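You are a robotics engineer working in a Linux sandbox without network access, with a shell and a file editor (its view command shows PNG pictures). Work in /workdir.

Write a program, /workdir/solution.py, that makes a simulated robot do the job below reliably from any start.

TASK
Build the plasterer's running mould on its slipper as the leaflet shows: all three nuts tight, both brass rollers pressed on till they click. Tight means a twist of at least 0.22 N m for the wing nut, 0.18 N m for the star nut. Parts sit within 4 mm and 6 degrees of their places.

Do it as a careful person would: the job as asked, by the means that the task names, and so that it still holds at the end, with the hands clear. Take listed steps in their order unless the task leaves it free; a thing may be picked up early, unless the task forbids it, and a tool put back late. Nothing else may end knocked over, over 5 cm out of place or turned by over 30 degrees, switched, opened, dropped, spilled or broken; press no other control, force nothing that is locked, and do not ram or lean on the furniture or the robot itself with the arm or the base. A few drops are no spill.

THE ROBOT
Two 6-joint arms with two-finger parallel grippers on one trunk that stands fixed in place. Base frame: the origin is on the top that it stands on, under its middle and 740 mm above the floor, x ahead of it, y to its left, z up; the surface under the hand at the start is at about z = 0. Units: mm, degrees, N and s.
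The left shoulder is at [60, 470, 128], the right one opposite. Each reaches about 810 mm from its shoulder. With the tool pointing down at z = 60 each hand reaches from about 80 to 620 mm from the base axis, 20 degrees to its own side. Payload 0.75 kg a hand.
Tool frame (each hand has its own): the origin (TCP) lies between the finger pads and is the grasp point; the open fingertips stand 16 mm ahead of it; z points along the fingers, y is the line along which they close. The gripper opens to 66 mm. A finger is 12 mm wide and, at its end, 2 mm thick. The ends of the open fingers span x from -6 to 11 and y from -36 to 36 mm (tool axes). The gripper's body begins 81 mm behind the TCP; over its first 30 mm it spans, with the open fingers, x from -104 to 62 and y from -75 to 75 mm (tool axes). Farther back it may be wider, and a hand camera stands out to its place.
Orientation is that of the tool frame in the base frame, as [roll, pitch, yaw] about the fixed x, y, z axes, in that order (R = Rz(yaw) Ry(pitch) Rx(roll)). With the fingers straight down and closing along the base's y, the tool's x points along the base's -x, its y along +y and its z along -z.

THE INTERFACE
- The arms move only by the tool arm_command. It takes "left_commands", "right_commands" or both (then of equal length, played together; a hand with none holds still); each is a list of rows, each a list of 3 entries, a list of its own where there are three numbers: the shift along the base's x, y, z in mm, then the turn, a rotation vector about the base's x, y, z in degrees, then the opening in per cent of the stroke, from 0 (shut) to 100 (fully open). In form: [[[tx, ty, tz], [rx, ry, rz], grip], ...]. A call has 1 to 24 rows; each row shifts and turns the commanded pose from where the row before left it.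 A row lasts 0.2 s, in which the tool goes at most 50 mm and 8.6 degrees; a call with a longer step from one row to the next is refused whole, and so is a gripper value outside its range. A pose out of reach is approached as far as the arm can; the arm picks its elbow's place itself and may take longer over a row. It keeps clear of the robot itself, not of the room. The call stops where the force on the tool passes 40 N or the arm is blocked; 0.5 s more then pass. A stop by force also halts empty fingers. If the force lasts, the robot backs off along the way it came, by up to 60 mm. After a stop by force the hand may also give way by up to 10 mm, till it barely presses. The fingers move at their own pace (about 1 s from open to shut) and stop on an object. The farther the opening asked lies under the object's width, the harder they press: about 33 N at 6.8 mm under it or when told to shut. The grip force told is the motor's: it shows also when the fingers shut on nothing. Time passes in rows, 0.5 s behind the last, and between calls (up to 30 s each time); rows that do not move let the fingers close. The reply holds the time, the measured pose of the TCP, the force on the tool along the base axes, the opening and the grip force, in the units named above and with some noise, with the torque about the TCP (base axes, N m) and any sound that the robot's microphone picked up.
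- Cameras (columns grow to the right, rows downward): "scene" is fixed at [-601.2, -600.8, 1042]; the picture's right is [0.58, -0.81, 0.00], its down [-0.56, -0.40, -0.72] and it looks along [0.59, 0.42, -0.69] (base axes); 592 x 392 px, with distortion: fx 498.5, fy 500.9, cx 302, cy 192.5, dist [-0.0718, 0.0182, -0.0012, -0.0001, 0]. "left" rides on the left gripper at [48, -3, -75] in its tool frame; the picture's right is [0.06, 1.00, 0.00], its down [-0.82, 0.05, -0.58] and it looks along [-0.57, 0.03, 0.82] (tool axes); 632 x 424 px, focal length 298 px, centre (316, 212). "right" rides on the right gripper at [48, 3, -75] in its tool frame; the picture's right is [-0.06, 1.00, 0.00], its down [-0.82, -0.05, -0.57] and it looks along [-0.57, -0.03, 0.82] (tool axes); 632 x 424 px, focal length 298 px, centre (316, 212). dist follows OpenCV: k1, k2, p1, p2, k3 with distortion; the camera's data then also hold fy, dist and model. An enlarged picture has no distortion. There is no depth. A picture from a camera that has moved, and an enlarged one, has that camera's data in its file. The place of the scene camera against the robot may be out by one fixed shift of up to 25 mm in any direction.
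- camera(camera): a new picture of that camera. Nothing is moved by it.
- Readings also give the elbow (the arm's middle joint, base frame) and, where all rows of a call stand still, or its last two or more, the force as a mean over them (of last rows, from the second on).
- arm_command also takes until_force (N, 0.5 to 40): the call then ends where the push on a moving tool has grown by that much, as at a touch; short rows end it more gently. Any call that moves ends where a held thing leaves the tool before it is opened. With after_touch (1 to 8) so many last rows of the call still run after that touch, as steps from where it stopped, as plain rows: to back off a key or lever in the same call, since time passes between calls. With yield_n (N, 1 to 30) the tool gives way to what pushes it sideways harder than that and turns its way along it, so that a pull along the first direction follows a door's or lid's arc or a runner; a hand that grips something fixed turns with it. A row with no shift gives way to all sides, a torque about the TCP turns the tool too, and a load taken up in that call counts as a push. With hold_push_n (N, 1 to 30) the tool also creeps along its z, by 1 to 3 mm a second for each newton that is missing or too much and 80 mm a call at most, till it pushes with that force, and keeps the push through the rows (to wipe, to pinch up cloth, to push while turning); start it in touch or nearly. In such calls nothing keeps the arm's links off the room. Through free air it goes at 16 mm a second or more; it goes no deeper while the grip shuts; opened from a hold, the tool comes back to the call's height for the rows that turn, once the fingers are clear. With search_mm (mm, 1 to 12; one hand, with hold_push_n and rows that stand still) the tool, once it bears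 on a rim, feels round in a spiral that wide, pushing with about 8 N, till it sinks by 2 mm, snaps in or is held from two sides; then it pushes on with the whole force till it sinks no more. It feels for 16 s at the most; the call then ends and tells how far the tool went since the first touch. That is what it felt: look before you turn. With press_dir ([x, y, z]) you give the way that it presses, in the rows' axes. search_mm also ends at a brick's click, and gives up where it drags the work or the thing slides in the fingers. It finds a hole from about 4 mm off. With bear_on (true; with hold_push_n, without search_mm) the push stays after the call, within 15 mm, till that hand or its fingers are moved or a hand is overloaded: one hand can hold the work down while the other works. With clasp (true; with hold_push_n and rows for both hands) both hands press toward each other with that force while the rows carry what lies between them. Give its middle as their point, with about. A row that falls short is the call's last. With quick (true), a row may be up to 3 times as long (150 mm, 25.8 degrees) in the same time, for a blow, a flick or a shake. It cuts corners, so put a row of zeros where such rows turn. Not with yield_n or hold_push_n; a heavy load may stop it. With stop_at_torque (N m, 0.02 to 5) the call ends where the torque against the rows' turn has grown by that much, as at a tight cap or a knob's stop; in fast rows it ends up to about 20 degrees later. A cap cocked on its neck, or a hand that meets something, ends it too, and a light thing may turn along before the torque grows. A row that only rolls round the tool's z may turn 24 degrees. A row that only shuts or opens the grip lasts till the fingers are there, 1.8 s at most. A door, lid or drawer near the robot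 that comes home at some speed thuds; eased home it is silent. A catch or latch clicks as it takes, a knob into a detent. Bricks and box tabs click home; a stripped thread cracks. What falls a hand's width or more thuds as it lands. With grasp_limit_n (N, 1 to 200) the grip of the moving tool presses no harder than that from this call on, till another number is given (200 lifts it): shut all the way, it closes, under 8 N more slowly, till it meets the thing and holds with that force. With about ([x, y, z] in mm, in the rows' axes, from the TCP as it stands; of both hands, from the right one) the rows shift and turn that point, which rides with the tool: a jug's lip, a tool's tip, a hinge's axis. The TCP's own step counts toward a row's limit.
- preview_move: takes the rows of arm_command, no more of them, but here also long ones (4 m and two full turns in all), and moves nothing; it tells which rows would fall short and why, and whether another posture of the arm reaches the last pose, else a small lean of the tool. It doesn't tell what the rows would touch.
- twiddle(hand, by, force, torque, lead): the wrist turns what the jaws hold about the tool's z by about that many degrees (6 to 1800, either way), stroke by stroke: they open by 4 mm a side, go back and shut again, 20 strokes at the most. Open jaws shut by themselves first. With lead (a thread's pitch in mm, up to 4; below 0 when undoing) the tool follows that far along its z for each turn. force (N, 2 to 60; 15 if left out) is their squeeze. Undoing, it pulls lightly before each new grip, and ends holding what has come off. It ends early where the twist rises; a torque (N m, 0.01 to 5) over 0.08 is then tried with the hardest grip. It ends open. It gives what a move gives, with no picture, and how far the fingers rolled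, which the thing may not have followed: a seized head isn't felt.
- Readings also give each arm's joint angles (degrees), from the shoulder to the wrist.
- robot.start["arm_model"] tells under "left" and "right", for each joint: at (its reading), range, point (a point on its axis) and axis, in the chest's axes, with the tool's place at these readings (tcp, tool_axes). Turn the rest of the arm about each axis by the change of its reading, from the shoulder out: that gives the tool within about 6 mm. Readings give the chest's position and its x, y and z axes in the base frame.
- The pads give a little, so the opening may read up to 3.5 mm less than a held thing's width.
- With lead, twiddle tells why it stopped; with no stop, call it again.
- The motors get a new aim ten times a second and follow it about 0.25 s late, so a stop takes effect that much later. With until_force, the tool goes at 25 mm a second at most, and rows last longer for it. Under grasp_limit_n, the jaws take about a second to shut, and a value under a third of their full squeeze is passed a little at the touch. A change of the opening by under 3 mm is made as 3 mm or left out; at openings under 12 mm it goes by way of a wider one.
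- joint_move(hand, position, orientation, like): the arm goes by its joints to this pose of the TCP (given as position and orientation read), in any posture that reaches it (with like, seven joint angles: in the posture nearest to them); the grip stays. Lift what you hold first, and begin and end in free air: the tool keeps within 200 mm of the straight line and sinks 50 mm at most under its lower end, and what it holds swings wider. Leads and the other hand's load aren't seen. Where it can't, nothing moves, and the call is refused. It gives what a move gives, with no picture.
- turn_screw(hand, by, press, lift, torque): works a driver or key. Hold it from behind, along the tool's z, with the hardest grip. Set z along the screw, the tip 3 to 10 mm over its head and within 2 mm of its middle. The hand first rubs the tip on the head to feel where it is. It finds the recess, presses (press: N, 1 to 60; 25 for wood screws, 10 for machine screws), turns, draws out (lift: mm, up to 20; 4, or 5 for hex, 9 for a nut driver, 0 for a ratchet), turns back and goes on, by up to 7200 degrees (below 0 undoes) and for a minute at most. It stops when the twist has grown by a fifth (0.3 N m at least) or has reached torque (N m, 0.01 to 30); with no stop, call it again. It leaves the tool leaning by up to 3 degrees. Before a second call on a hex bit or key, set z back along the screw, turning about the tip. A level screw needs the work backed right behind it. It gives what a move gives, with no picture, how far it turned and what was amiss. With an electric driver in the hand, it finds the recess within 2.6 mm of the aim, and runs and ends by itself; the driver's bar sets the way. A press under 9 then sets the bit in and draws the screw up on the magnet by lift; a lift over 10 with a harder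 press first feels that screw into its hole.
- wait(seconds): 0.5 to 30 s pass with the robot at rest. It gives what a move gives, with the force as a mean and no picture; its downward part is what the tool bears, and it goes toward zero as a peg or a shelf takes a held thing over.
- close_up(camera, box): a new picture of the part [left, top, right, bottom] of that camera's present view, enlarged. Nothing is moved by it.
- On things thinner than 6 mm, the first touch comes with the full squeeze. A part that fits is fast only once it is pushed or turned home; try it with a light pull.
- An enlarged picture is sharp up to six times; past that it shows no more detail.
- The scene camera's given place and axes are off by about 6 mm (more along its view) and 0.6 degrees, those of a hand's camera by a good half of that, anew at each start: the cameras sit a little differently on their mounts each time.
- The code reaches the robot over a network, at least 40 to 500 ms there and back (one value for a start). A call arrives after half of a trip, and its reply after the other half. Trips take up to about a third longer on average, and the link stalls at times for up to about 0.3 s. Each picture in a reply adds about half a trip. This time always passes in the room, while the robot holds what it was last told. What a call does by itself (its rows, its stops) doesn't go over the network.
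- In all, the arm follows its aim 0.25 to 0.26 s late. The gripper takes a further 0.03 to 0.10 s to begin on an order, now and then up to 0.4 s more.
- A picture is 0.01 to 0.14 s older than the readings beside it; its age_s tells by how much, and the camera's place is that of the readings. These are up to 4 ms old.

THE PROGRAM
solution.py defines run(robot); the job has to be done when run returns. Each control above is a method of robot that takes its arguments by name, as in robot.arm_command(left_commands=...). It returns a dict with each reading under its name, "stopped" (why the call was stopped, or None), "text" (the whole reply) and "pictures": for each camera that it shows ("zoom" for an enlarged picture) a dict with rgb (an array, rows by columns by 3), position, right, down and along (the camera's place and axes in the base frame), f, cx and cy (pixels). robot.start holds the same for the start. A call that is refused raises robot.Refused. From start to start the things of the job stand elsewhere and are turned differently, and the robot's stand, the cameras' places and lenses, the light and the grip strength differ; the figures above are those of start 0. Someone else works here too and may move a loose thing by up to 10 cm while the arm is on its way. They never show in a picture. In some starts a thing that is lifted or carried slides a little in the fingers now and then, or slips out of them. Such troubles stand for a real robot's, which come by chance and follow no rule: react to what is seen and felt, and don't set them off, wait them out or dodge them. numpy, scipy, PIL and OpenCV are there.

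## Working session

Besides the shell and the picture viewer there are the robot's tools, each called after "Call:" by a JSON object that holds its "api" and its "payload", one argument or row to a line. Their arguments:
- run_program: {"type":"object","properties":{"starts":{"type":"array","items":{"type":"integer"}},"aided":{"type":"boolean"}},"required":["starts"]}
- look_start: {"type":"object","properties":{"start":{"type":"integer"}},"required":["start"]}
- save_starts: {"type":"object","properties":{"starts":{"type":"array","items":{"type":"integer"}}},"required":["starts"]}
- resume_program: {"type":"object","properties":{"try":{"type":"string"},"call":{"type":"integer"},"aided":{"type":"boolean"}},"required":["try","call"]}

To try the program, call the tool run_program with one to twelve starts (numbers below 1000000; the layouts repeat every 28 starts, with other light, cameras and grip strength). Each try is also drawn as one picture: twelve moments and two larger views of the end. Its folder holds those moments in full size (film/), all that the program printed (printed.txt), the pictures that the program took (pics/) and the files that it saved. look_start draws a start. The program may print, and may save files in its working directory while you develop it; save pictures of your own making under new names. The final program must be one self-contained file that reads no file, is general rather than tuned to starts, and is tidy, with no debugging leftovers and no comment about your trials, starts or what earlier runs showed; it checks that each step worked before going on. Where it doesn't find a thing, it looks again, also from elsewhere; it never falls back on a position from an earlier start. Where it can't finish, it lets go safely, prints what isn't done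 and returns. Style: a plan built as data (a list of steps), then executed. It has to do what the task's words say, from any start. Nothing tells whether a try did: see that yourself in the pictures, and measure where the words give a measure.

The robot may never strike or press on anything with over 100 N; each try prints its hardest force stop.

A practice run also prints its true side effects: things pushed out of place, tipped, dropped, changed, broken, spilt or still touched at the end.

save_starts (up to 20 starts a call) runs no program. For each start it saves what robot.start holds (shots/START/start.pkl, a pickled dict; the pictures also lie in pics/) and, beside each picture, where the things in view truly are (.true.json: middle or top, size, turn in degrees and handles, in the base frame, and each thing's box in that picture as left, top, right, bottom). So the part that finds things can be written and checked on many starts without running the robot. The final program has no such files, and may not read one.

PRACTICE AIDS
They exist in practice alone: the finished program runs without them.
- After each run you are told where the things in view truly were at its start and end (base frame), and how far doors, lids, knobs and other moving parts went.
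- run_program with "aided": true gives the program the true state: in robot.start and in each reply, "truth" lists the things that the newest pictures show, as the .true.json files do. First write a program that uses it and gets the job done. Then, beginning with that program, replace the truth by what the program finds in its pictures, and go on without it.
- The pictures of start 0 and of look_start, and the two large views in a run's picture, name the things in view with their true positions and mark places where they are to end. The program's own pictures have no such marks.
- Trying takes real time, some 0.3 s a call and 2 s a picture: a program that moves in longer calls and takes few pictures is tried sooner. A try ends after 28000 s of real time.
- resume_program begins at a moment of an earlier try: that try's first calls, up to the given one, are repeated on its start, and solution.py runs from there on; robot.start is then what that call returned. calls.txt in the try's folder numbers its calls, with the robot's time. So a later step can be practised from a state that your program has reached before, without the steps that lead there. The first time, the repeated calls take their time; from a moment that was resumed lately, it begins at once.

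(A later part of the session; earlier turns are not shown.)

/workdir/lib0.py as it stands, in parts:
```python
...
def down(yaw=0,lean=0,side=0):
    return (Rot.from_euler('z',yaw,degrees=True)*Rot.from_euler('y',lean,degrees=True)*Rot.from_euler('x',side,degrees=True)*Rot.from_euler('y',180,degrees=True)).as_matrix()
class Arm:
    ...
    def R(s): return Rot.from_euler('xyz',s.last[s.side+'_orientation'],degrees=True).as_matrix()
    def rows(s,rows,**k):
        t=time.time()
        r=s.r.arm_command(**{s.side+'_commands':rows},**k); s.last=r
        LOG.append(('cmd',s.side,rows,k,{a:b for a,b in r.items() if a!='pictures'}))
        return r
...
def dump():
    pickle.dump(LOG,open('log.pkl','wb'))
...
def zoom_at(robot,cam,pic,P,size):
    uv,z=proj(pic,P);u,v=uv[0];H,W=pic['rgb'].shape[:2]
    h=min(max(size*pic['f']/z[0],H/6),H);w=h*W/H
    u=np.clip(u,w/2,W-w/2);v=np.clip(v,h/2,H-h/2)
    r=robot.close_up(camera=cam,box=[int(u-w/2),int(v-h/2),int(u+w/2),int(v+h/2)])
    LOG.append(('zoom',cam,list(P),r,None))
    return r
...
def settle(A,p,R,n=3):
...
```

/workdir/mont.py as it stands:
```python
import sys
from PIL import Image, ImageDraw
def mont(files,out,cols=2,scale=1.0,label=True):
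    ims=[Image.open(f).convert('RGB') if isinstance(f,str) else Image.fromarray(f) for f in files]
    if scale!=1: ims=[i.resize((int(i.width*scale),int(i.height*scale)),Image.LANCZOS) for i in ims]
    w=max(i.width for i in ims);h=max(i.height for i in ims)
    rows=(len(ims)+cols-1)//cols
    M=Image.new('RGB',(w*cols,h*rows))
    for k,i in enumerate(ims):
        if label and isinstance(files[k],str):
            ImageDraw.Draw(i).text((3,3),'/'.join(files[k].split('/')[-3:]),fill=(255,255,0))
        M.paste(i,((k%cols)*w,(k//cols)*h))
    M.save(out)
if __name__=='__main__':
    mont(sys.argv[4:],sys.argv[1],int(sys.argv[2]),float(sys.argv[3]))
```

View /workdir/v/a.png

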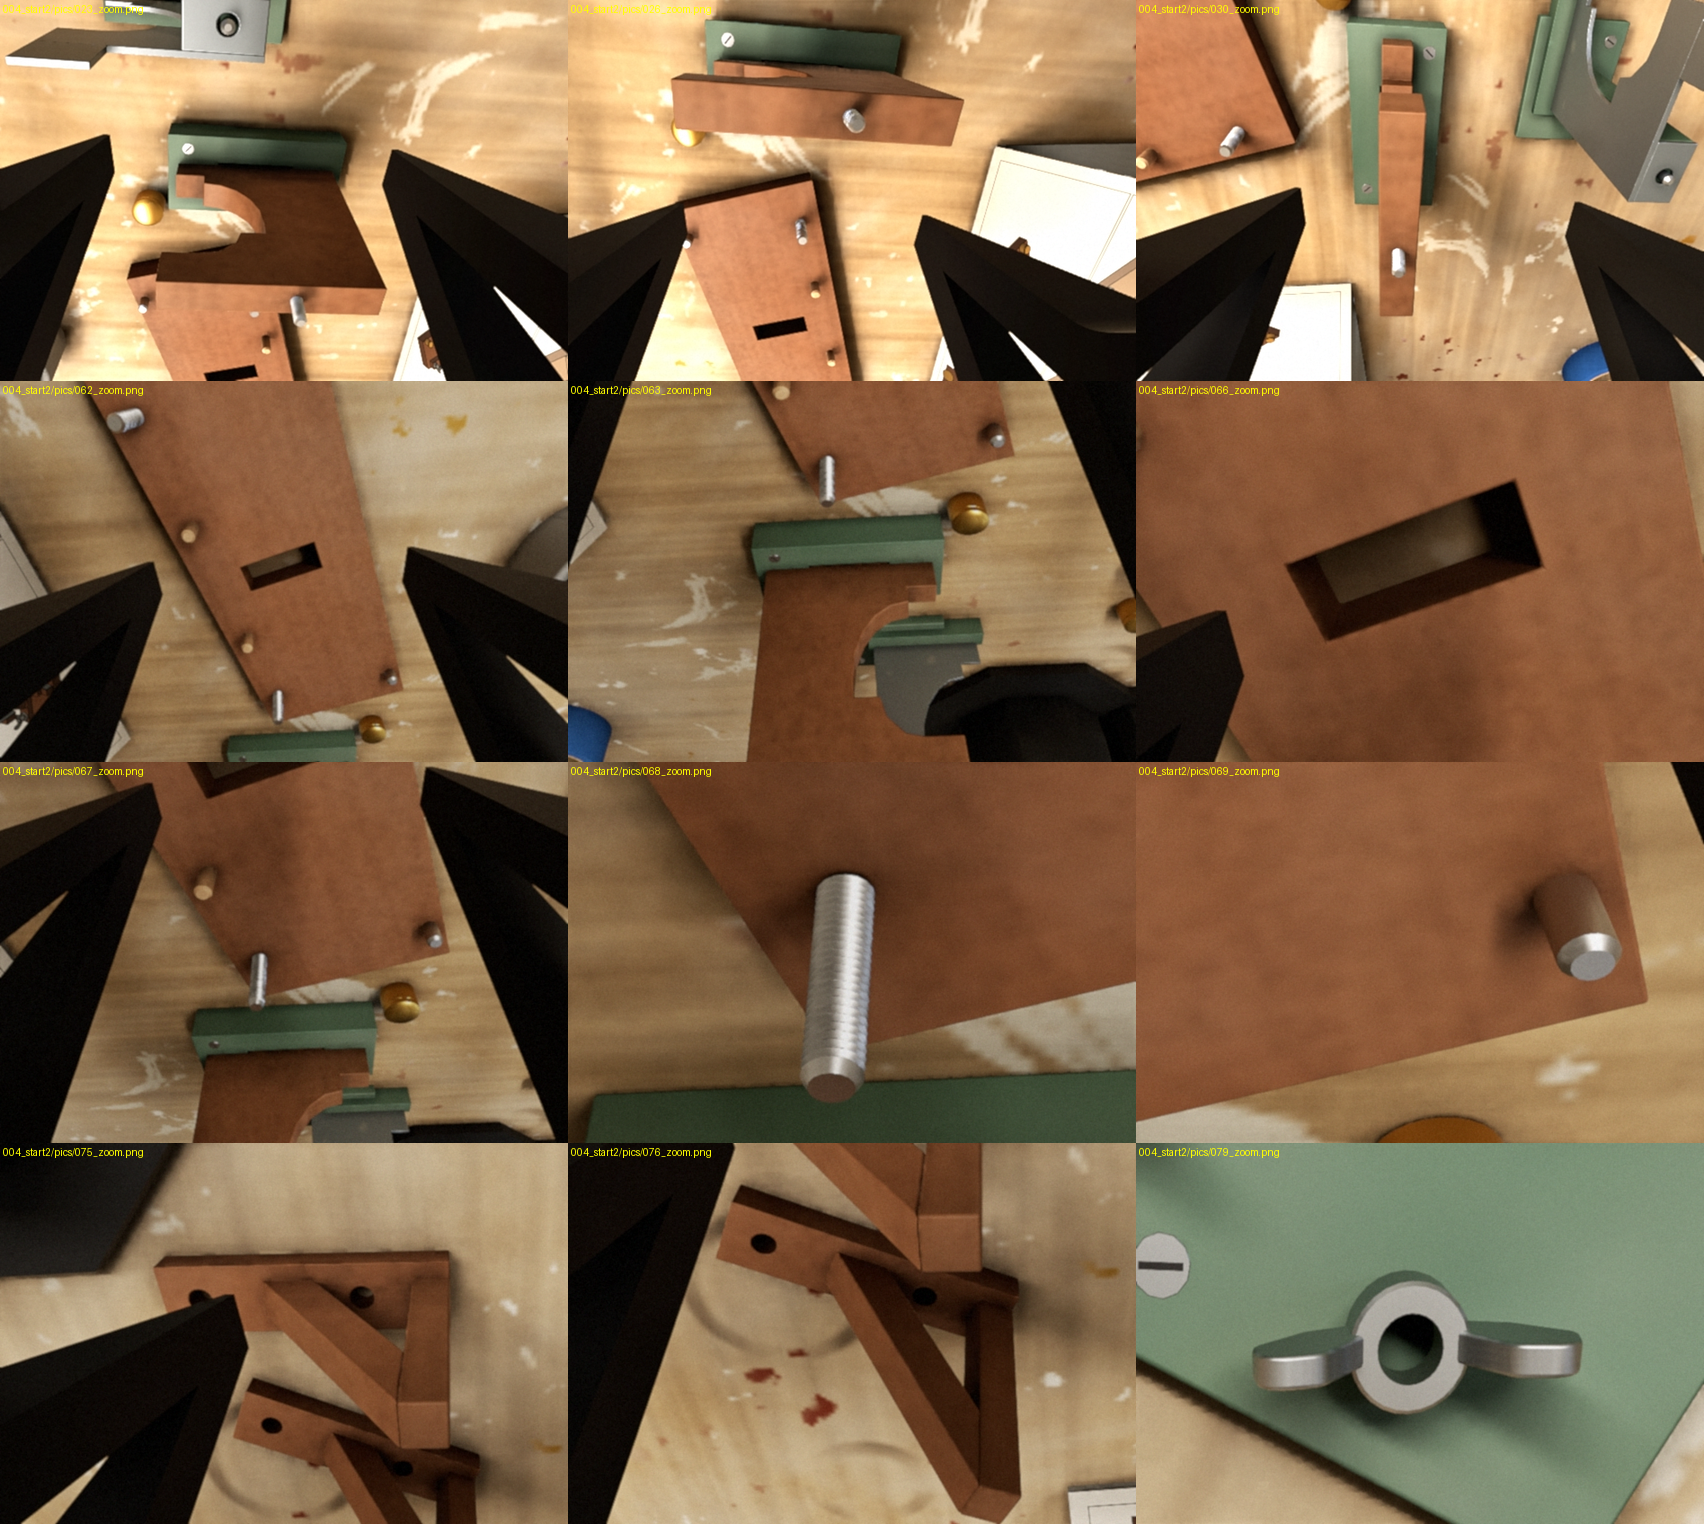

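```bash
cd /workdir; cat lib0.py > solution.py; cat >> solution.py <<'E'
def run(robot):
    L=Arm(robot,'left');R=Arm(robot,'right')
    pic=robot.start['pictures']['scene']
    done=set()
    for t in robot.start['truth']:
        n=t['name']
        if n in('leaflet','masking tape roll'): continue
        if n in done and 'washer' not in n and 'brace' not in n: continue
        done.add(n)
        zoom_at(robot,'scene',pic,t['centre'],max(t['size'])*1.15)
    if abs(pic['position'][0]+90.8)<1:
        Rm=np.array([[0,0,1],[0,1,0],[-1,0,0.]])
        Rm=Rot.from_euler('z',-50,degrees=True).as_matrix()@Rm
        Rm=down(-50,-80)
        settle(L,[400,400,330],down(-50),1)
        settle(L,[430,130,420],Rm)
        zoom_at(robot,'scene',pic,L.p-L.R[:,2]*70,280)
        R2=Rm@Rot.from_euler('z',90,degrees=True).as_matrix()
        settle(L,[430,130,420],R2)
        zoom_at(robot,'scene',pic,L.p-L.R[:,2]*70,280)
        zoom_at(robot,'scene',pic,L.p-L.R[:,2]*30,120)
        settle(L,[430,130,420],Rm)
        for g in (100,60,30,10,0):
            L.g=g;L.rows([[[0,0,0],[0,0,0],g]]*3);print(g,L.last['left_opening']);L.pic()
            if g in(100,0): zoom_at(robot,'scene',pic,L.p-L.R[:,2]*30,120)
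        settle(L,[400,400,330],down(-50),1)
        settle(R,[220,-130,130],down(60))
        for ax in range(3):
          for step in [1]*8+[-1]*10+[.5]*10:
            d=[0,0,0];d[ax]=step;p0=R.p;R0=R.R
            r=R.rows([[d,[0,0,0],100]])
            print(ax,step,(R.p-p0).round(1),Rot.from_matrix(R.R@R0.T).as_rotvec(degrees=True).round(1),r['right_joint angles'],r['right_force'])
    dump()
E
```

```text
(no output)
```

Call:
{"api": "run_program", "payload": {
  "starts": [2,0,10],
  "aided": true
}}

```text
start 2: the program ran to its end; ended at 95 s after 122 calls; force stops 0; side effects: none; picture: runs/006_start2/film.png
truly, at the start (base frame, mm): mould slipper middle [212.0, -24.0, 27.0], turned -74.0 degrees; mould stock middle [215.0, 195.0, 83.0], turned -90.0 degrees; zinc template middle [161.0, 314.0, 89.0], turned -90.0 degrees; mould brace middle [177.0, -349.0, 48.0], turned -92.0 degrees; thick washer middle [23.0, -282.0, 11.0], turned -101.0 degrees; mould brace middle [256.0, -340.0, 48.0], turned -117.0 degrees; thick washer middle [16.0, -320.0, 11.0], turned -88.0 degrees; wing nut middle [81.0, -267.0, 20.0], turned -61.0 degrees; guide roller middle [136.0, 157.0, 9.0], turned -88.0 degrees; wing nut middle [67.0, -329.0, 20.0], turned -98.0 degrees; guide roller middle [-2.0, 285.0, 9.0], turned -76.0 degrees; star nut middle [-5.0, 228.0, 15.0], turned -63.0 degrees; masking tape roll middle [510.0, 450.0, 18.0], turned -90.0 degrees; leaflet middle [485.0, -46.0, 133.0], turned -86.0 degrees
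truly, at the end (base frame, mm): mould slipper middle [212.0, -24.0, 27.0], turned -74.0 degrees; mould stock middle [215.0, 195.0, 83.0], turned -90.0 degrees; zinc template middle [161.0, 314.0, 89.0], turned -90.0 degrees; mould brace middle [177.0, -349.0, 48.0], turned -92.0 degrees; thick washer middle [23.0, -282.0, 11.0], turned -101.0 degrees; mould brace middle [256.0, -340.0, 48.0], turned -117.0 degrees; thick washer middle [16.0, -320.0, 11.0], turned -88.0 degrees; wing nut middle [81.0, -267.0, 20.0], turned -61.0 degrees; guide roller middle [136.0, 157.0, 9.0], turned -88.0 degrees; wing nut middle [67.0, -329.0, 20.0], turned -98.0 degrees; guide roller middle [-2.0, 285.0, 9.0], turned -76.0 degrees; star nut middle [-5.0, 228.0, 15.0], turned -63.0 degrees; leaflet middle [485.0, -46.0, 133.0], turned -86.0 degrees; masking tape roll middle [510.0, 450.0, 18.0], turned -90.0 degrees
 -1.5]
2 1 [-0.3  0.   0.3] [-0.1  0.   0. ] [64.5, 7.1, 0.0, 100.8, -0.2, 72.4, 4.5] [-0.6, -1.8, -0.7]
2 1 [0.3 0.4 1.4] [0. 0. 0.] [64.5, 7.1, 0.0, 100.5, -0.2, 72.7, 4.5] [-0.8, -1.7, -1.5]
2 1 [0.  0.1 0.2] [0. 0. 0.] [64.5, 7.1, 0.0, 100.5, -0.2, 72.7, 4.5] [-0.5, -1.1, -1.8]
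2 1 [0.  0.3 1.6] [0. 0. 0.] [64.5, 7.0, 0.0, 100.2, -0.2, 73.0, 4.5] [-0.3, -1.1, -2.1]
2 1 [-0.2 -0.1  0.7] [-0.1  0.   0. ] [64.5, 7.0, 0.0, 100.0, -0.2, 73.3, 4.6] [0.2, -1.0, -1.8]
2 1 [-0.2 -0.3  0.2] [-0.1  0.  -0. ] [64.5, 7.0, 0.0, 100.0, -0.2, 73.5, 4.6] [0.7, -1.0, -1.8]
2 1 [0.1 0.1 0.2] [0. 0. 0.] [64.5, 7.0, 0.0, 99.9, -0.2, 73.5, 4.6] [-0.4, -0.7, -1.5]
2 -1 [-0.1  0.1  0.4] [0. 0. 0.] [64.5, 7.0, 0.0, 99.9, -0.2, 73.5, 4.6] [-0.6, -0.7, -1.8]
2 -1 [0.  0.1 0.2] [ 0.1 -0.   0. ] [64.5, 7.0, 0.0, 99.9, -0.2, 73.5, 4.6] [-0.7, -0.7, -0.7]
2 -1 [0.  0.1 0.1] [0. 0. 0.] [64.5, 7.0, 0.0, 99.9, -0.2, 73.5, 4.6] [0.1, 1.3, -0.5]
2 -1 [0.2 0.4 0.1] [ 0.1 -0.  -0. ] [64.5, 7.0, 0.0, 99.9, -0.2, 73.4, 4.6] [1.3, 0.6, 0.3]
2 -1 [ 0.3  0.7 -0.3] [ 0.2 -0.1 -0. ] [64.5, 7.0, 0.0, 99.9, -0.2, 73.2, 4.6] [1.4, 0.4, 0.8]
2 -1 [0.3 0.5 0.1] [ 0.2 -0.1 -0. ] [64.6, 7.0, 0.0, 99.9, -0.2, 73.0, 4.6] [0.9, 1.4, 0.4]
2 -1 [ 0.4  0.6 -0.2] [ 0.2 -0.   0. ] [64.6, 7.0, 0.0, 99.9, -0.2, 72.7, 4.6] [-0.1, 0.9, 1.9]
2 -1 [-0.3 -0.1 -1. ] [0. 0. 0.] [64.6, 7.0, 0.0, 100.1, -0.2, 72.5, 4.6] [0.9, 1.1, 1.7]
2 -1 [-0.1 -0.3 -0.8] [0. 0. 0.] [64.6, 7.0, 0.0, 100.3, -0.2, 72.3, 4.6] [0.6, 1.6, 2.5]
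2 -1 [-0.1  0.  -0.9] [0. 0. 0.] [64.6, 7.0, 0.0, 100.5, -0.2, 72.1, 4.6] [1.1, 1.9, 1.9]
2 0.5 [ 0.  -0.1 -0.2] [0. 0. 0.] [64.6, 7.0, 0.0, 100.5, -0.2, 72.1, 4.6] [0.8, 1.8, 1.7]
2 0.5 [-0.1 -0.1 -0.1] [0. 0. 0.] [64.6, 7.0, 0.0, 100.5, -0.2, 72.1, 4.6] [1.5, 0.9, 0.4]
2 0.5 [0. 0. 0.] [0. 0. 0.] [64.6, 7.0, 0.0, 100.5, -0.2, 72.1, 4.6] [0.9, -1.1, -0.4]
2 0.5 [0. 0. 0.] [0. 0. 0.] [64.6, 7.0, 0.0, 100.5, -0.2, 72.1, 4.6] [-0.2, -1.2, -0.9]
2 0.5 [-0.1 -0.6 -0.2] [-0.1  0.  -0. ] [64.6, 7.0, 0.0, 100.5, -0.2, 72.3, 4.6] [-0.8, -0.6, -1.1]
2 0.5 [0. 0. 0.] [0. 0. 0.] [64.6, 7.0, 0.0, 100.5, -0.2, 72.3, 4.6] [-0.3, -1.0, -0.9]
2 0.5 [-0.2 -0.4  0.1] [-0.2  0.  -0. ] [64.6, 7.0, 0.0, 100.5, -0.2, 72.4, 4.6] [-0.5, -1.0, -0.7]
2 0.5 [0.  0.  0.1] [0. 0. 0.] [64.6, 7.0, 0.0, 100.5, -0.2, 72.5, 4.6] [-1.0, -1.7, -0.5]
2 0.5 [0.  0.  0.1] [0. 0. 0.] [64.6, 7.0, 0.0, 100.4, -0.2, 72.5, 4.6] [-1.1, -1.6, -1.3]
2 0.5 [ 0.  -0.2  0.9] [-0.1  0.  -0. ] [64.6, 7.0, 0.0, 100.4, -0.2, 72.7, 4.6] [-1.3, -2.1, -2.5]

start 0: the program ran to its end; ended at 1 s after 10 calls; force stops 0; side effects: none; picture: runs/006_start0/film.png
truly, at the start (base frame, mm): mould slipper middle [146.0, 2.0, 27.0], turned -84.0 degrees; mould stock middle [215.0, 195.0, 83.0], turned -90.0 degrees; zinc template middle [161.0, 314.0, 89.0], turned -90.0 degrees; mould brace middle [152.0, -267.0, 48.0], turned -66.0 degrees; thick washer middle [15.0, -275.0, 16.0], turned -93.0 degrees; mould brace middle [380.0, -300.0, 48.0], turned -133.0 degrees; thick washer middle [12.0, -340.0, 21.0], turned -90.0 degrees; wing nut middle [68.0, -249.0, 20.0], turned -59.0 degrees; guide roller middle [69.0, 199.0, 9.0], turned -110.0 degrees; wing nut middle [77.0, -338.0, 20.0], turned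 -109.0 degrees; guide roller middle [32.0, 148.0, 9.0], turned -111.0 degrees; star nut middle [31.0, 327.0, 15.0], turned -90.0 degrees; masking tape roll middle [510.0, 450.0, 18.0], turned -90.0 degrees; leaflet middle [418.0, 27.0, 133.0], turned -98.0 degrees
truly, at the end (base frame, mm): mould slipper middle [146.0, 2.0, 27.0], turned -84.0 degrees; mould stock middle [215.0, 195.0, 83.0], turned -90.0 degrees; zinc template middle [161.0, 314.0, 89.0], turned -90.0 degrees; mould brace middle [152.0, -267.0, 48.0], turned -66.0 degrees; thick washer middle [15.0, -275.0, 16.0], turned -93.0 degrees; mould brace middle [380.0, -300.0, 48.0], turned -133.0 degrees; thick washer middle [12.0, -340.0, 21.0], turned -90.0 degrees; wing nut middle [68.0, -249.0, 20.0], turned -59.0 degrees; guide roller middle [69.0, 199.0, 9.0], turned -110.0 degrees; wing nut middle [77.0, -338.0, 20.0], turned -109.0 degrees; guide roller middle [32.0, 148.0, 9.0], turned -111.0 degrees; star nut middle [31.0, 327.0, 15.0], turned -90.0 degrees; masking tape roll middle [510.0, 450.0, 18.0], turned -90.0 degrees; leaflet middle [418.0, 27.0, 133.0], turned -98.0 degrees

start 10: the program ran to its end; ended at 2 s after 10 calls; force stops 0; side effects: none; picture: runs/006_start10/film.png
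truly, at the start (base frame, mm): mould slipper middle [216.0, -32.0, 27.0], turned -75.0 degrees; mould stock middle [215.0, 195.0, 83.0], turned -90.0 degrees; zinc template middle [161.0, 314.0, 89.0], turned -90.0 degrees; mould brace middle [164.0, -344.0, 48.0], turned -78.0 degrees; thick washer middle [12.0, -260.0, 21.0], turned -90.0 degrees; mould brace middle [241.0, -318.0, 48.0], turned -90.0 degrees; thick washer middle [12.0, -318.0, 11.0], turned -88.0 degrees; wing nut middle [53.0, -270.0, 20.0], turned -66.0 degrees; guide roller middle [113.0, 199.0, 9.0], turned -75.0 degrees; wing nut middle [76.0, -333.0, 20.0], turned -102.0 degrees; guide roller middle [155.0, 153.0, 9.0], turned -73.0 degrees; star nut middle [113.0, 250.0, 15.0], turned -78.0 degrees; masking tape roll middle [510.0, 450.0, 18.0], turned -90.0 degrees; leaflet middle [458.0, -107.0, 133.0], turned -101.0 degrees
truly, at the end (base frame, mm): mould slipper middle [216.0, -32.0, 27.0], turned -75.0 degrees; mould stock middle [215.0, 195.0, 83.0], turned -90.0 degrees; zinc template middle [161.0, 314.0, 89.0], turned -90.0 degrees; mould brace middle [164.0, -344.0, 48.0], turned -78.0 degrees; thick washer middle [12.0, -260.0, 21.0], turned -90.0 degrees; mould brace middle [241.0, -318.0, 48.0], turned -90.0 degrees; thick washer middle [12.0, -318.0, 11.0], turned -88.0 degrees; wing nut middle [53.0, -270.0, 20.0], turned -66.0 degrees; guide roller middle [113.0, 199.0, 9.0], turned -75.0 degrees; wing nut middle [76.0, -333.0, 20.0], turned -102.0 degrees; guide roller middle [155.0, 153.0, 9.0], turned -73.0 degrees; star nut middle [113.0, 250.0, 15.0], turned -78.0 degrees; masking tape roll middle [510.0, 450.0, 18.0], turned -90.0 degrees; leaflet middle [458.0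, -107.0, 133.0], turned -101.0 degrees
```

```bash
cd /workdir; ls runs; cat runs/00[6-8]_start2/printed.txt; ls runs/00[6-8]*/pics/*.png | tr '\n' ' ' | sed 's#runs/##g; s#/pics##g'
```

```text
002_start0
003_start2
004_start2
005_start2
006_start0
006_start10
006_start2
left settle [400 400 330] err [ 0.8  1.  -1.1] [-0.5  0.1  0.4] [11.2, 1.1, 0.0, 69.1, 0.5, 109.8, -38.3] None
left settle [430 130 420] err [-0.1 -0.8 -1. ] [-0.1 -0.  -0.1] [38.0, -9.4, 0.0, 95.7, 41.2, 18.3, -41.9] None
left settle [430 130 420] err [ 1.1 -0.8 -2.7] [ 0.5 -0.1  0.1] [38.0, -9.2, 0.0, 95.5, 40.0, 18.3, -131.1] None
left settle [430 130 420] err [ 0.8 -0.5  0.3] [-0.2  0.1 -0.1] [37.8, -9.3, 0.0, 95.2, 41.3, 18.7, -41.7] None
100 66.1
60 40.0
30 20.0
10 6.1
0 0.0
left settle [400 400 330] err [-3.5  3.1  6.5] [-1.1 -0.4  0.1] [10.7, 0.3, 0.0, 68.5, 1.1, 110.6, -38.9] None
right settle [ 220 -130  130] err [ 0.8  0.3 -0.4] [-0.1 -0.  -0.1] [64.8, 6.0, 0.0, 101.6, -0.1, 72.5, 4.9] None
0 1 [ 0.2  0.2 -0.4] [0. 0. 0.] [64.8, 6.1, 0.0, 101.5, -0.1, 72.5, 4.9] [-2.5, -3.2, 0.0]
0 1 [0.1 0.2 0.1] [0. 0. 0.] [64.8, 6.1, 0.0, 101.5, -0.1, 72.5, 4.9] [-1.4, -2.4, 0.1]
0 1 [ 0.1  0.3 -0.3] [-0.  -0.   0.1] [64.8, 6.2, 0.0, 101.5, -0.1, 72.4, 4.8] [-0.8, -2.6, 0.3]
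0 1 [ 1.3  0.2 -0.4] [-0.  -0.1  0. ] [64.6, 6.4, 0.0, 101.4, -0.1, 72.4, 4.6] [-1.2, -3.2, 0.2]
0 1 [ 1.9 -0.3  0.5] [ 0.1  0.  -0. ] [64.3, 6.4, 0.0, 101.2, -0.2, 72.4, 4.4] [-2.0, -3.0, 0.0]
0 1 [0.6 0.8 0.5] [ 0.1 -0.   0. ] [64.3, 6.5, 0.0, 101.0, -0.2, 72.4, 4.3] [-1.5, -3.6, -0.4]
0 1 [ 1.8 -0.7  0. ] [ 0.1 -0.   0.1] [64.0, 6.5, 0.0, 101.0, -0.2, 72.4, 4.0] [-1.1, -2.8, 0.0]
0 1 [0.  0.1 0.1] [0. 0. 0.] [64.0, 6.5, 0.0, 101.0, -0.2, 72.4, 3.9] [-0.8, -2.2, 0.5]
0 -1 [0.1 0.1 0. ] [0. 0. 0.] [64.0, 6.5, 0.0, 101.0, -0.2, 72.4, 3.9] [-2.0, -2.7, -0.2]
0 -1 [0.1 0.  0. ] [0. 0. 0.] [64.0, 6.5, 0.0, 100.9, -0.2, 72.4, 3.9] [-0.5, -2.0, 0.7]
0 -1 [0.  0.1 0. ] [-0.  -0.  -0.1] [64.0, 6.5, 0.0, 100.9, -0.2, 72.4, 4.0] [0.4, 0.6, 0.7]
0 -1 [-0.6  0.3  0.2] [0. 0. 0.] [64.1, 6.5, 0.0, 101.0, -0.2, 72.4, 4.1] [0.6, 0.3, 0.0]
0 -1 [-0.8  0.5 -0.4] [0. 0. 0.] [64.2, 6.5, 0.0, 101.0, -0.2, 72.4, 4.3] [1.1, 0.1, 1.4]
0 -1 [-0.5  0.2  0.1] [0. 0. 0.] [64.4, 6.5, 0.0, 101.0, -0.2, 72.4, 4.4] [0.5, 1.0, 0.4]
0 -1 [-0.9  0.4  0.1] [0. 0. 0.] [64.5, 6.5, 0.0, 101.0, -0.2, 72.4, 4.5] [0.6, 1.8, 1.0]
0 -1 [-1.5  0.3 -0.7] [0. 0. 0.] [64.7, 6.5, 0.0, 101.1, -0.2, 72.3, 4.7] [0.5, 1.8, 0.5]
0 -1 [-0.4  0.1 -0.1] [0. 0. 0.] [64.8, 6.5, 0.0, 101.1, -0.2, 72.3, 4.8] [-0.2, 0.7, 0.2]
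0 -1 [-0.9  0.3  0. ] [0. 0. 0.] [64.9, 6.5, 0.0, 101.1, -0.2, 72.3, 4.9] [0.9, 1.6, 0.3]
0 0.5 [-0.4 -0.5 -0.4] [-0.1  0.  -0. ] [64.9, 6.5, 0.0, 101.3, -0.2, 72.3, 5.0] [1.2, 1.1, 0.4]
0 0.5 [-0.1  0.  -0.1] [-0.1  0.  -0. ] [64.9, 6.5, 0.0, 101.3, -0.2, 72.3, 5.0] [0.7, 0.6, 0.1]
0 0.5 [0. 0. 0.] [ 0.1 -0.   0. ] [64.9, 6.5, 0.0, 101.3, -0.2, 72.2, 5.0] [1.1, 1.7, 0.4]
0 0.5 [0. 0. 0.] [0. 0. 0.] [64.9, 6.5, 0.0, 101.3, -0.2, 72.2, 5.0] [1.2, 0.6, 1.1]
0 0.5 [0. 0. 0.] [0. 0. 0.] [64.9, 6.5, 0.0, 101.3, -0.2, 72.2, 4.9] [0.8, 0.6, -0.2]
0 0.5 [ 0.   0.  -0.1] [0. 0. 0.] [64.9, 6.5, 0.0, 101.3, -0.2, 72.2, 4.9] [1.0, 1.1, 0.4]
0 0.5 [ 0.4 -0.2  0. ] [0.  0.  0.1] [64.9, 6.5, 0.0, 101.3, -0.2, 72.2, 4.8] [-0.4, -1.6, -0.9]
0 0.5 [ 0.5 -0.3 -0.1] [0. 0. 0.] [64.8, 6.5, 0.0, 101.3, -0.2, 72.2, 4.7] [-0.5, 0.0, -0.8]
0 0.5 [0.1 0.  0. ] [0. 0. 0.] [64.8, 6.5, 0.0, 101.3, -0.2, 72.2, 4.7] [0.6, -0.3, 0.6]
0 0.5 [ 0.4 -0.1  0. ] [0. 0. 0.] [64.7, 6.5, 0.0, 101.3, -0.2, 72.2, 4.6] [-0.7, -0.8, -0.4]
1 1 [-0.1  0.   0.1] [0. 0. 0.] [64.7, 6.5, 0.0, 101.3, -0.2, 72.2, 4.6] [-1.3, -2.7, 0.1]
1 1 [0.1 0.4 0.4] [ 0.1 -0.   0. ] [64.7, 6.5, 0.0, 101.2, -0.2, 72.2, 4.6] [-1.6, -3.1, -1.1]
1 1 [1.  1.6 0.5] [ 0.2 -0.1 -0. ] [64.7, 6.7, 0.0, 100.8, -0.2, 72.2, 4.6] [-1.2, -4.0, -0.3]
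1 1 [ 0.2  0.4 -0.4] [-0.1  0.   0. ] [64.7, 6.8, 0.0, 100.7, -0.2, 72.2, 4.6] [-2.4, -2.6, -0.6]
1 1 [0.3 1.1 0.6] [ 0.1 -0.  -0. ] [64.7, 6.9, 0.0, 100.5, -0.2, 72.2, 4.6] [-2.0, -3.1, -0.8]
1 1 [0.6 1.1 0.1] [0. 0. 0.] [64.7, 7.1, 0.0, 100.2, -0.2, 72.3, 4.6] [-1.0, -3.1, -1.5]
1 1 [ 0.6  1.2 -0.6] [ 0.   0.  -0.1] [64.7, 7.4, 0.0, 99.9, -0.2, 72.3, 4.7] [-1.8, -3.7, -1.0]
1 1 [0.1 0.2 0.3] [0. 0. 0.] [64.7, 7.4, 0.0, 99.9, -0.2, 72.4, 4.7] [-1.5, -3.4, -0.6]
1 -1 [0.  0.1 0.1] [0. 0. 0.] [64.7, 7.4, 0.0, 99.8, -0.2, 72.4, 4.7] [-1.3, -2.7, -1.0]
1 -1 [0.  0.  0.1] [0. 0. 0.] [64.7, 7.4, 0.0, 99.8, -0.2, 72.4, 4.7] [-1.2, -1.0, -0.7]
1 -1 [ 0.   0.  -0.1] [0. 0. 0.] [64.7, 7.4, 0.0, 99.8, -0.2, 72.4, 4.7] [-0.6, -0.7, 0.0]
1 -1 [ 0.  -0.2 -0.1] [0. 0. 0.] [64.7, 7.4, 0.0, 99.8, -0.2, 72.4, 4.7] [0.5, 1.2, 0.6]
1 -1 [-0.1 -0.1 -0.1] [0. 0. 0.] [64.7, 7.4, 0.0, 99.9, -0.2, 72.4, 4.7] [2.0, 2.0, 0.8]
1 -1 [-0.5 -1.3 -1.5] [-0.3  0.1  0.1] [64.7, 7.4, 0.0, 100.1, -0.2, 72.4, 4.6] [1.1, 2.2, 0.7]
1 -1 [-0.6 -1.3 -1.3] [-0.3  0.1  0. ] [64.7, 7.4, 0.0, 100.4, -0.2, 72.4, 4.6] [1.0, 2.8, -0.6]
1 -1 [-0.6 -1.6 -2.2] [-0.3  0.1 -0. ] [64.7, 7.4, 0.0, 100.9, -0.2, 72.3, 4.6] [1.7, 2.9, 0.5]
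1 -1 [ 0.6 -0.8 -0.2] [-0.1  0.   0. ] [64.6, 7.4, 0.0, 101.0, -0.2, 72.3, 4.5] [1.5, 3.9, 1.0]
1 -1 [ 0.3 -0.8 -0.4] [0. 0. 0.] [64.5, 7.3, 0.0, 101.2, -0.2, 72.2, 4.4] [0.8, 2.9, 0.0]
1 0.5 [ 0.2 -0.2  0.5] [ 0.1 -0.  -0. ] [64.4, 7.2, 0.0, 101.2, -0.2, 72.2, 4.3] [2.5, 3.4, 0.5]
1 0.5 [-0.1 -0.1  0. ] [0. 0. 0.] [64.4, 7.1, 0.0, 101.2, -0.2, 72.2, 4.3] [2.1, 3.7, 0.6]
1 0.5 [ 0.  -0.1  0.1] [0. 0. 0.] [64.4, 7.1, 0.0, 101.3, -0.2, 72.2, 4.3] [0.7, 3.0, -0.5]
1 0.5 [0. 0. 0.] [0. 0. 0.] [64.4, 7.1, 0.0, 101.3, -0.2, 72.1, 4.3] [2.0, 2.9, -0.3]
1 0.5 [0.  0.  0.1] [ 0.1 -0.   0. ] [64.4, 7.1, 0.0, 101.3, -0.2, 72.1, 4.3] [2.0, 2.0, -0.8]
1 0.5 [0.  0.  0.1] [0. 0. 0.] [64.4, 7.1, 0.0, 101.3, -0.2, 72.1, 4.4] [1.2, -0.3, -0.7]
1 0.5 [0.  0.2 0.2] [ 0.  -0.  -0.1] [64.4, 7.1, 0.0, 101.2, -0.2, 72.1, 4.4] [-0.6, -1.2, -0.4]
1 0.5 [ 0.2 -0.1  0.1] [0. 0. 0.] [64.4, 7.1, 0.0, 101.2, -0.2, 72.1, 4.4] [0.5, -0.7, -0.6]
1 0.5 [0.  0.2 0.2] [ 0.1 -0.   0. ] [64.4, 7.1, 0.0, 101.2, -0.2, 72.1, 4.4] [0.3, -2.3, -1.3]
1 0.5 [0.1 0.5 0.7] [ 0.1 -0.  -0. ] [64.4, 7.1, 0.0, 101.0, -0.2, 72.1, 4.4] [-1.3, -1.8, -0.9]
2 1 [0.2 0.8 1. ] [ 0.1 -0.  -0. ] [64.4, 7.1, 0.0, 100.8, -0.2, 72.3, 4.4] [-0.7, -2.0, -1.5]
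2 1 [-0.3  0.   0.3] [-0.1  0.   0. ] [64.5, 7.1, 0.0, 100.8, -0.2, 72.4, 4.5] [-0.6, -1.8, -0.7]
2 1 [0.3 0.4 1.4] [0. 0. 0.] [64.5, 7.1, 0.0, 100.5, -0.2, 72.7, 4.5] [-0.8, -1.7, -1.5]
2 1 [0.  0.1 0.2] [0. 0. 0.] [64.5, 7.1, 0.0, 100.5, -0.2, 72.7, 4.5] [-0.5, -1.1, -1.8]
2 1 [0.  0.3 1.6] [0. 0. 0.] [64.5, 7.0, 0.0, 100.2, -0.2, 73.0, 4.5] [-0.3, -1.1, -2.1]
2 1 [-0.2 -0.1  0.7] [-0.1  0.   0. ] [64.5, 7.0, 0.0, 100.0, -0.2, 73.3, 4.6] [0.2, -1.0, -1.8]
2 1 [-0.2 -0.3  0.2] [-0.1  0.  -0. ] [64.5, 7.0, 0.0, 100.0, -0.2, 73.5, 4.6] [0.7, -1.0, -1.8]
2 1 [0.1 0.1 0.2] [0. 0. 0.] [64.5, 7.0, 0.0, 99.9, -0.2, 73.5, 4.6] [-0.4, -0.7, -1.5]
2 -1 [-0.1  0.1  0.4] [0. 0. 0.] [64.5, 7.0, 0.0, 99.9, -0.2, 73.5, 4.6] [-0.6, -0.7, -1.8]
2 -1 [0.  0.1 0.2] [ 0.1 -0.   0. ] [64.5, 7.0, 0.0, 99.9, -0.2, 73.5, 4.6] [-0.7, -0.7, -0.7]
2 -1 [0.  0.1 0.1] [0. 0. 0.] [64.5, 7.0, 0.0, 99.9, -0.2, 73.5, 4.6] [0.1, 1.3, -0.5]
2 -1 [0.2 0.4 0.1] [ 0.1 -0.  -0. ] [64.5, 7.0, 0.0, 99.9, -0.2, 73.4, 4.6] [1.3, 0.6, 0.3]
2 -1 [ 0.3  0.7 -0.3] [ 0.2 -0.1 -0. ] [64.5, 7.0, 0.0, 99.9, -0.2, 73.2, 4.6] [1.4, 0.4, 0.8]
2 -1 [0.3 0.5 0.1] [ 0.2 -0.1 -0. ] [64.6, 7.0, 0.0, 99.9, -0.2, 73.0, 4.6] [0.9, 1.4, 0.4]
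2 -1 [ 0.4  0.6 -0.2] [ 0.2 -0.   0. ] [64.6, 7.0, 0.0, 99.9, -0.2, 72.7, 4.6] [-0.1, 0.9, 1.9]
2 -1 [-0.3 -0.1 -1. ] [0. 0. 0.] [64.6, 7.0, 0.0, 100.1, -0.2, 72.5, 4.6] [0.9, 1.1, 1.7]
2 -1 [-0.1 -0.3 -0.8] [0. 0. 0.] [64.6, 7.0, 0.0, 100.3, -0.2, 72.3, 4.6] [0.6, 1.6, 2.5]
2 -1 [-0.1  0.  -0.9] [0. 0. 0.] [64.6, 7.0, 0.0, 100.5, -0.2, 72.1, 4.6] [1.1, 1.9, 1.9]
2 0.5 [ 0.  -0.1 -0.2] [0. 0. 0.] [64.6, 7.0, 0.0, 100.5, -0.2, 72.1, 4.6] [0.8, 1.8, 1.7]
2 0.5 [-0.1 -0.1 -0.1] [0. 0. 0.] [64.6, 7.0, 0.0, 100.5, -0.2, 72.1, 4.6] [1.5, 0.9, 0.4]
2 0.5 [0. 0. 0.] [0. 0. 0.] [64.6, 7.0, 0.0, 100.5, -0.2, 72.1, 4.6] [0.9, -1.1, -0.4]
2 0.5 [0. 0. 0.] [0. 0. 0.] [64.6, 7.0, 0.0, 100.5, -0.2, 72.1, 4.6] [-0.2, -1.2, -0.9]
2 0.5 [-0.1 -0.6 -0.2] [-0.1  0.  -0. ] [64.6, 7.0, 0.0, 100.5, -0.2, 72.3, 4.6] [-0.8, -0.6, -1.1]
2 0.5 [0. 0. 0.] [0. 0. 0.] [64.6, 7.0, 0.0, 100.5, -0.2, 72.3, 4.6] [-0.3, -1.0, -0.9]
2 0.5 [-0.2 -0.4  0.1] [-0.2  0.  -0. ] [64.6, 7.0, 0.0, 100.5, -0.2, 72.4, 4.6] [-0.5, -1.0, -0.7]
2 0.5 [0.  0.  0.1] [0. 0. 0.] [64.6, 7.0, 0.0, 100.5, -0.2, 72.5, 4.6] [-1.0, -1.7, -0.5]
2 0.5 [0.  0.  0.1] [0. 0. 0.] [64.6, 7.0, 0.0, 100.4, -0.2, 72.5, 4.6] [-1.1, -1.6, -1.3]
2 0.5 [ 0.  -0.2  0.9] [-0.1  0.  -0. ] [64.6, 7.0, 0.0, 100.4, -0.2, 72.7, 4.6] [-1.3, -2.1, -2.5]
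006_start0/000_left.png 006_start0/000_right.png 006_start0/000_scene.png 006_start0/001_zoom.png 006_start0/002_zoom.png 006_start0/003_zoom.png 006_start0/004_zoom.png 006_start0/005_zoom.png 006_start0/006_zoom.png 006_start0/007_zoom.png 006_start0/008_zoom.png 006_start0/009_zoom.png 006_start0/010_zoom.png 006_start10/000_left.png 006_start10/000_right.png 006_start10/000_scene.png 006_start10/001_zoom.png 006_start10/002_zoom.png 006_start10/003_zoom.png 006_start10/004_zoom.png 006_start10/005_zoom.png 006_start10/006_zoom.png 006_start10/007_zoom.png 006_start10/008_zoom.png 006_start10/009_zoom.png 006_start10/010_zoom.png 006_start2/000_left.png 006_start2/000_right.png 006_start2/000_scene.png 006_start2/001_zoom.png 006_start2/002_zoom.png 006_start2/003_zoom.png 006_start2/004_zoom.png 006_start2/005_zoom.png 006_start2/006_zoom.png 006_start2/007_zoom.png 006_start2/008_zoom.png 006_start2/009_zoom.png 006_start2/010_zoom.png 006_start2/016_zoom.png 006_start2/021_zoom.png 006_start2/022_zoom.png 006_start2/028_left.png 006_start2/029_zoom.png 006_start2/031_left.png 006_start2/033_left.png 006_start2/036_left.png 006_start2/038_left.png 006_start2/039_zoom.png 
```

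```bash
cd /workdir; P=runs/006_start2/pics; python3 mont.py v/a.png 3 0.9 $P/0{16,21,22,29,39}_zoom.png $P/0{28,31,33,38}_left.png;  python3 mont.py v/b.png 3 0.9 runs/006_start10/pics/00{2,3,4,5,8,9}_zoom.png runs/006_start10/pics/010_zoom.png runs/006_start0/pics/00{2,5}_zoom.png
```

```text
(no output)
```

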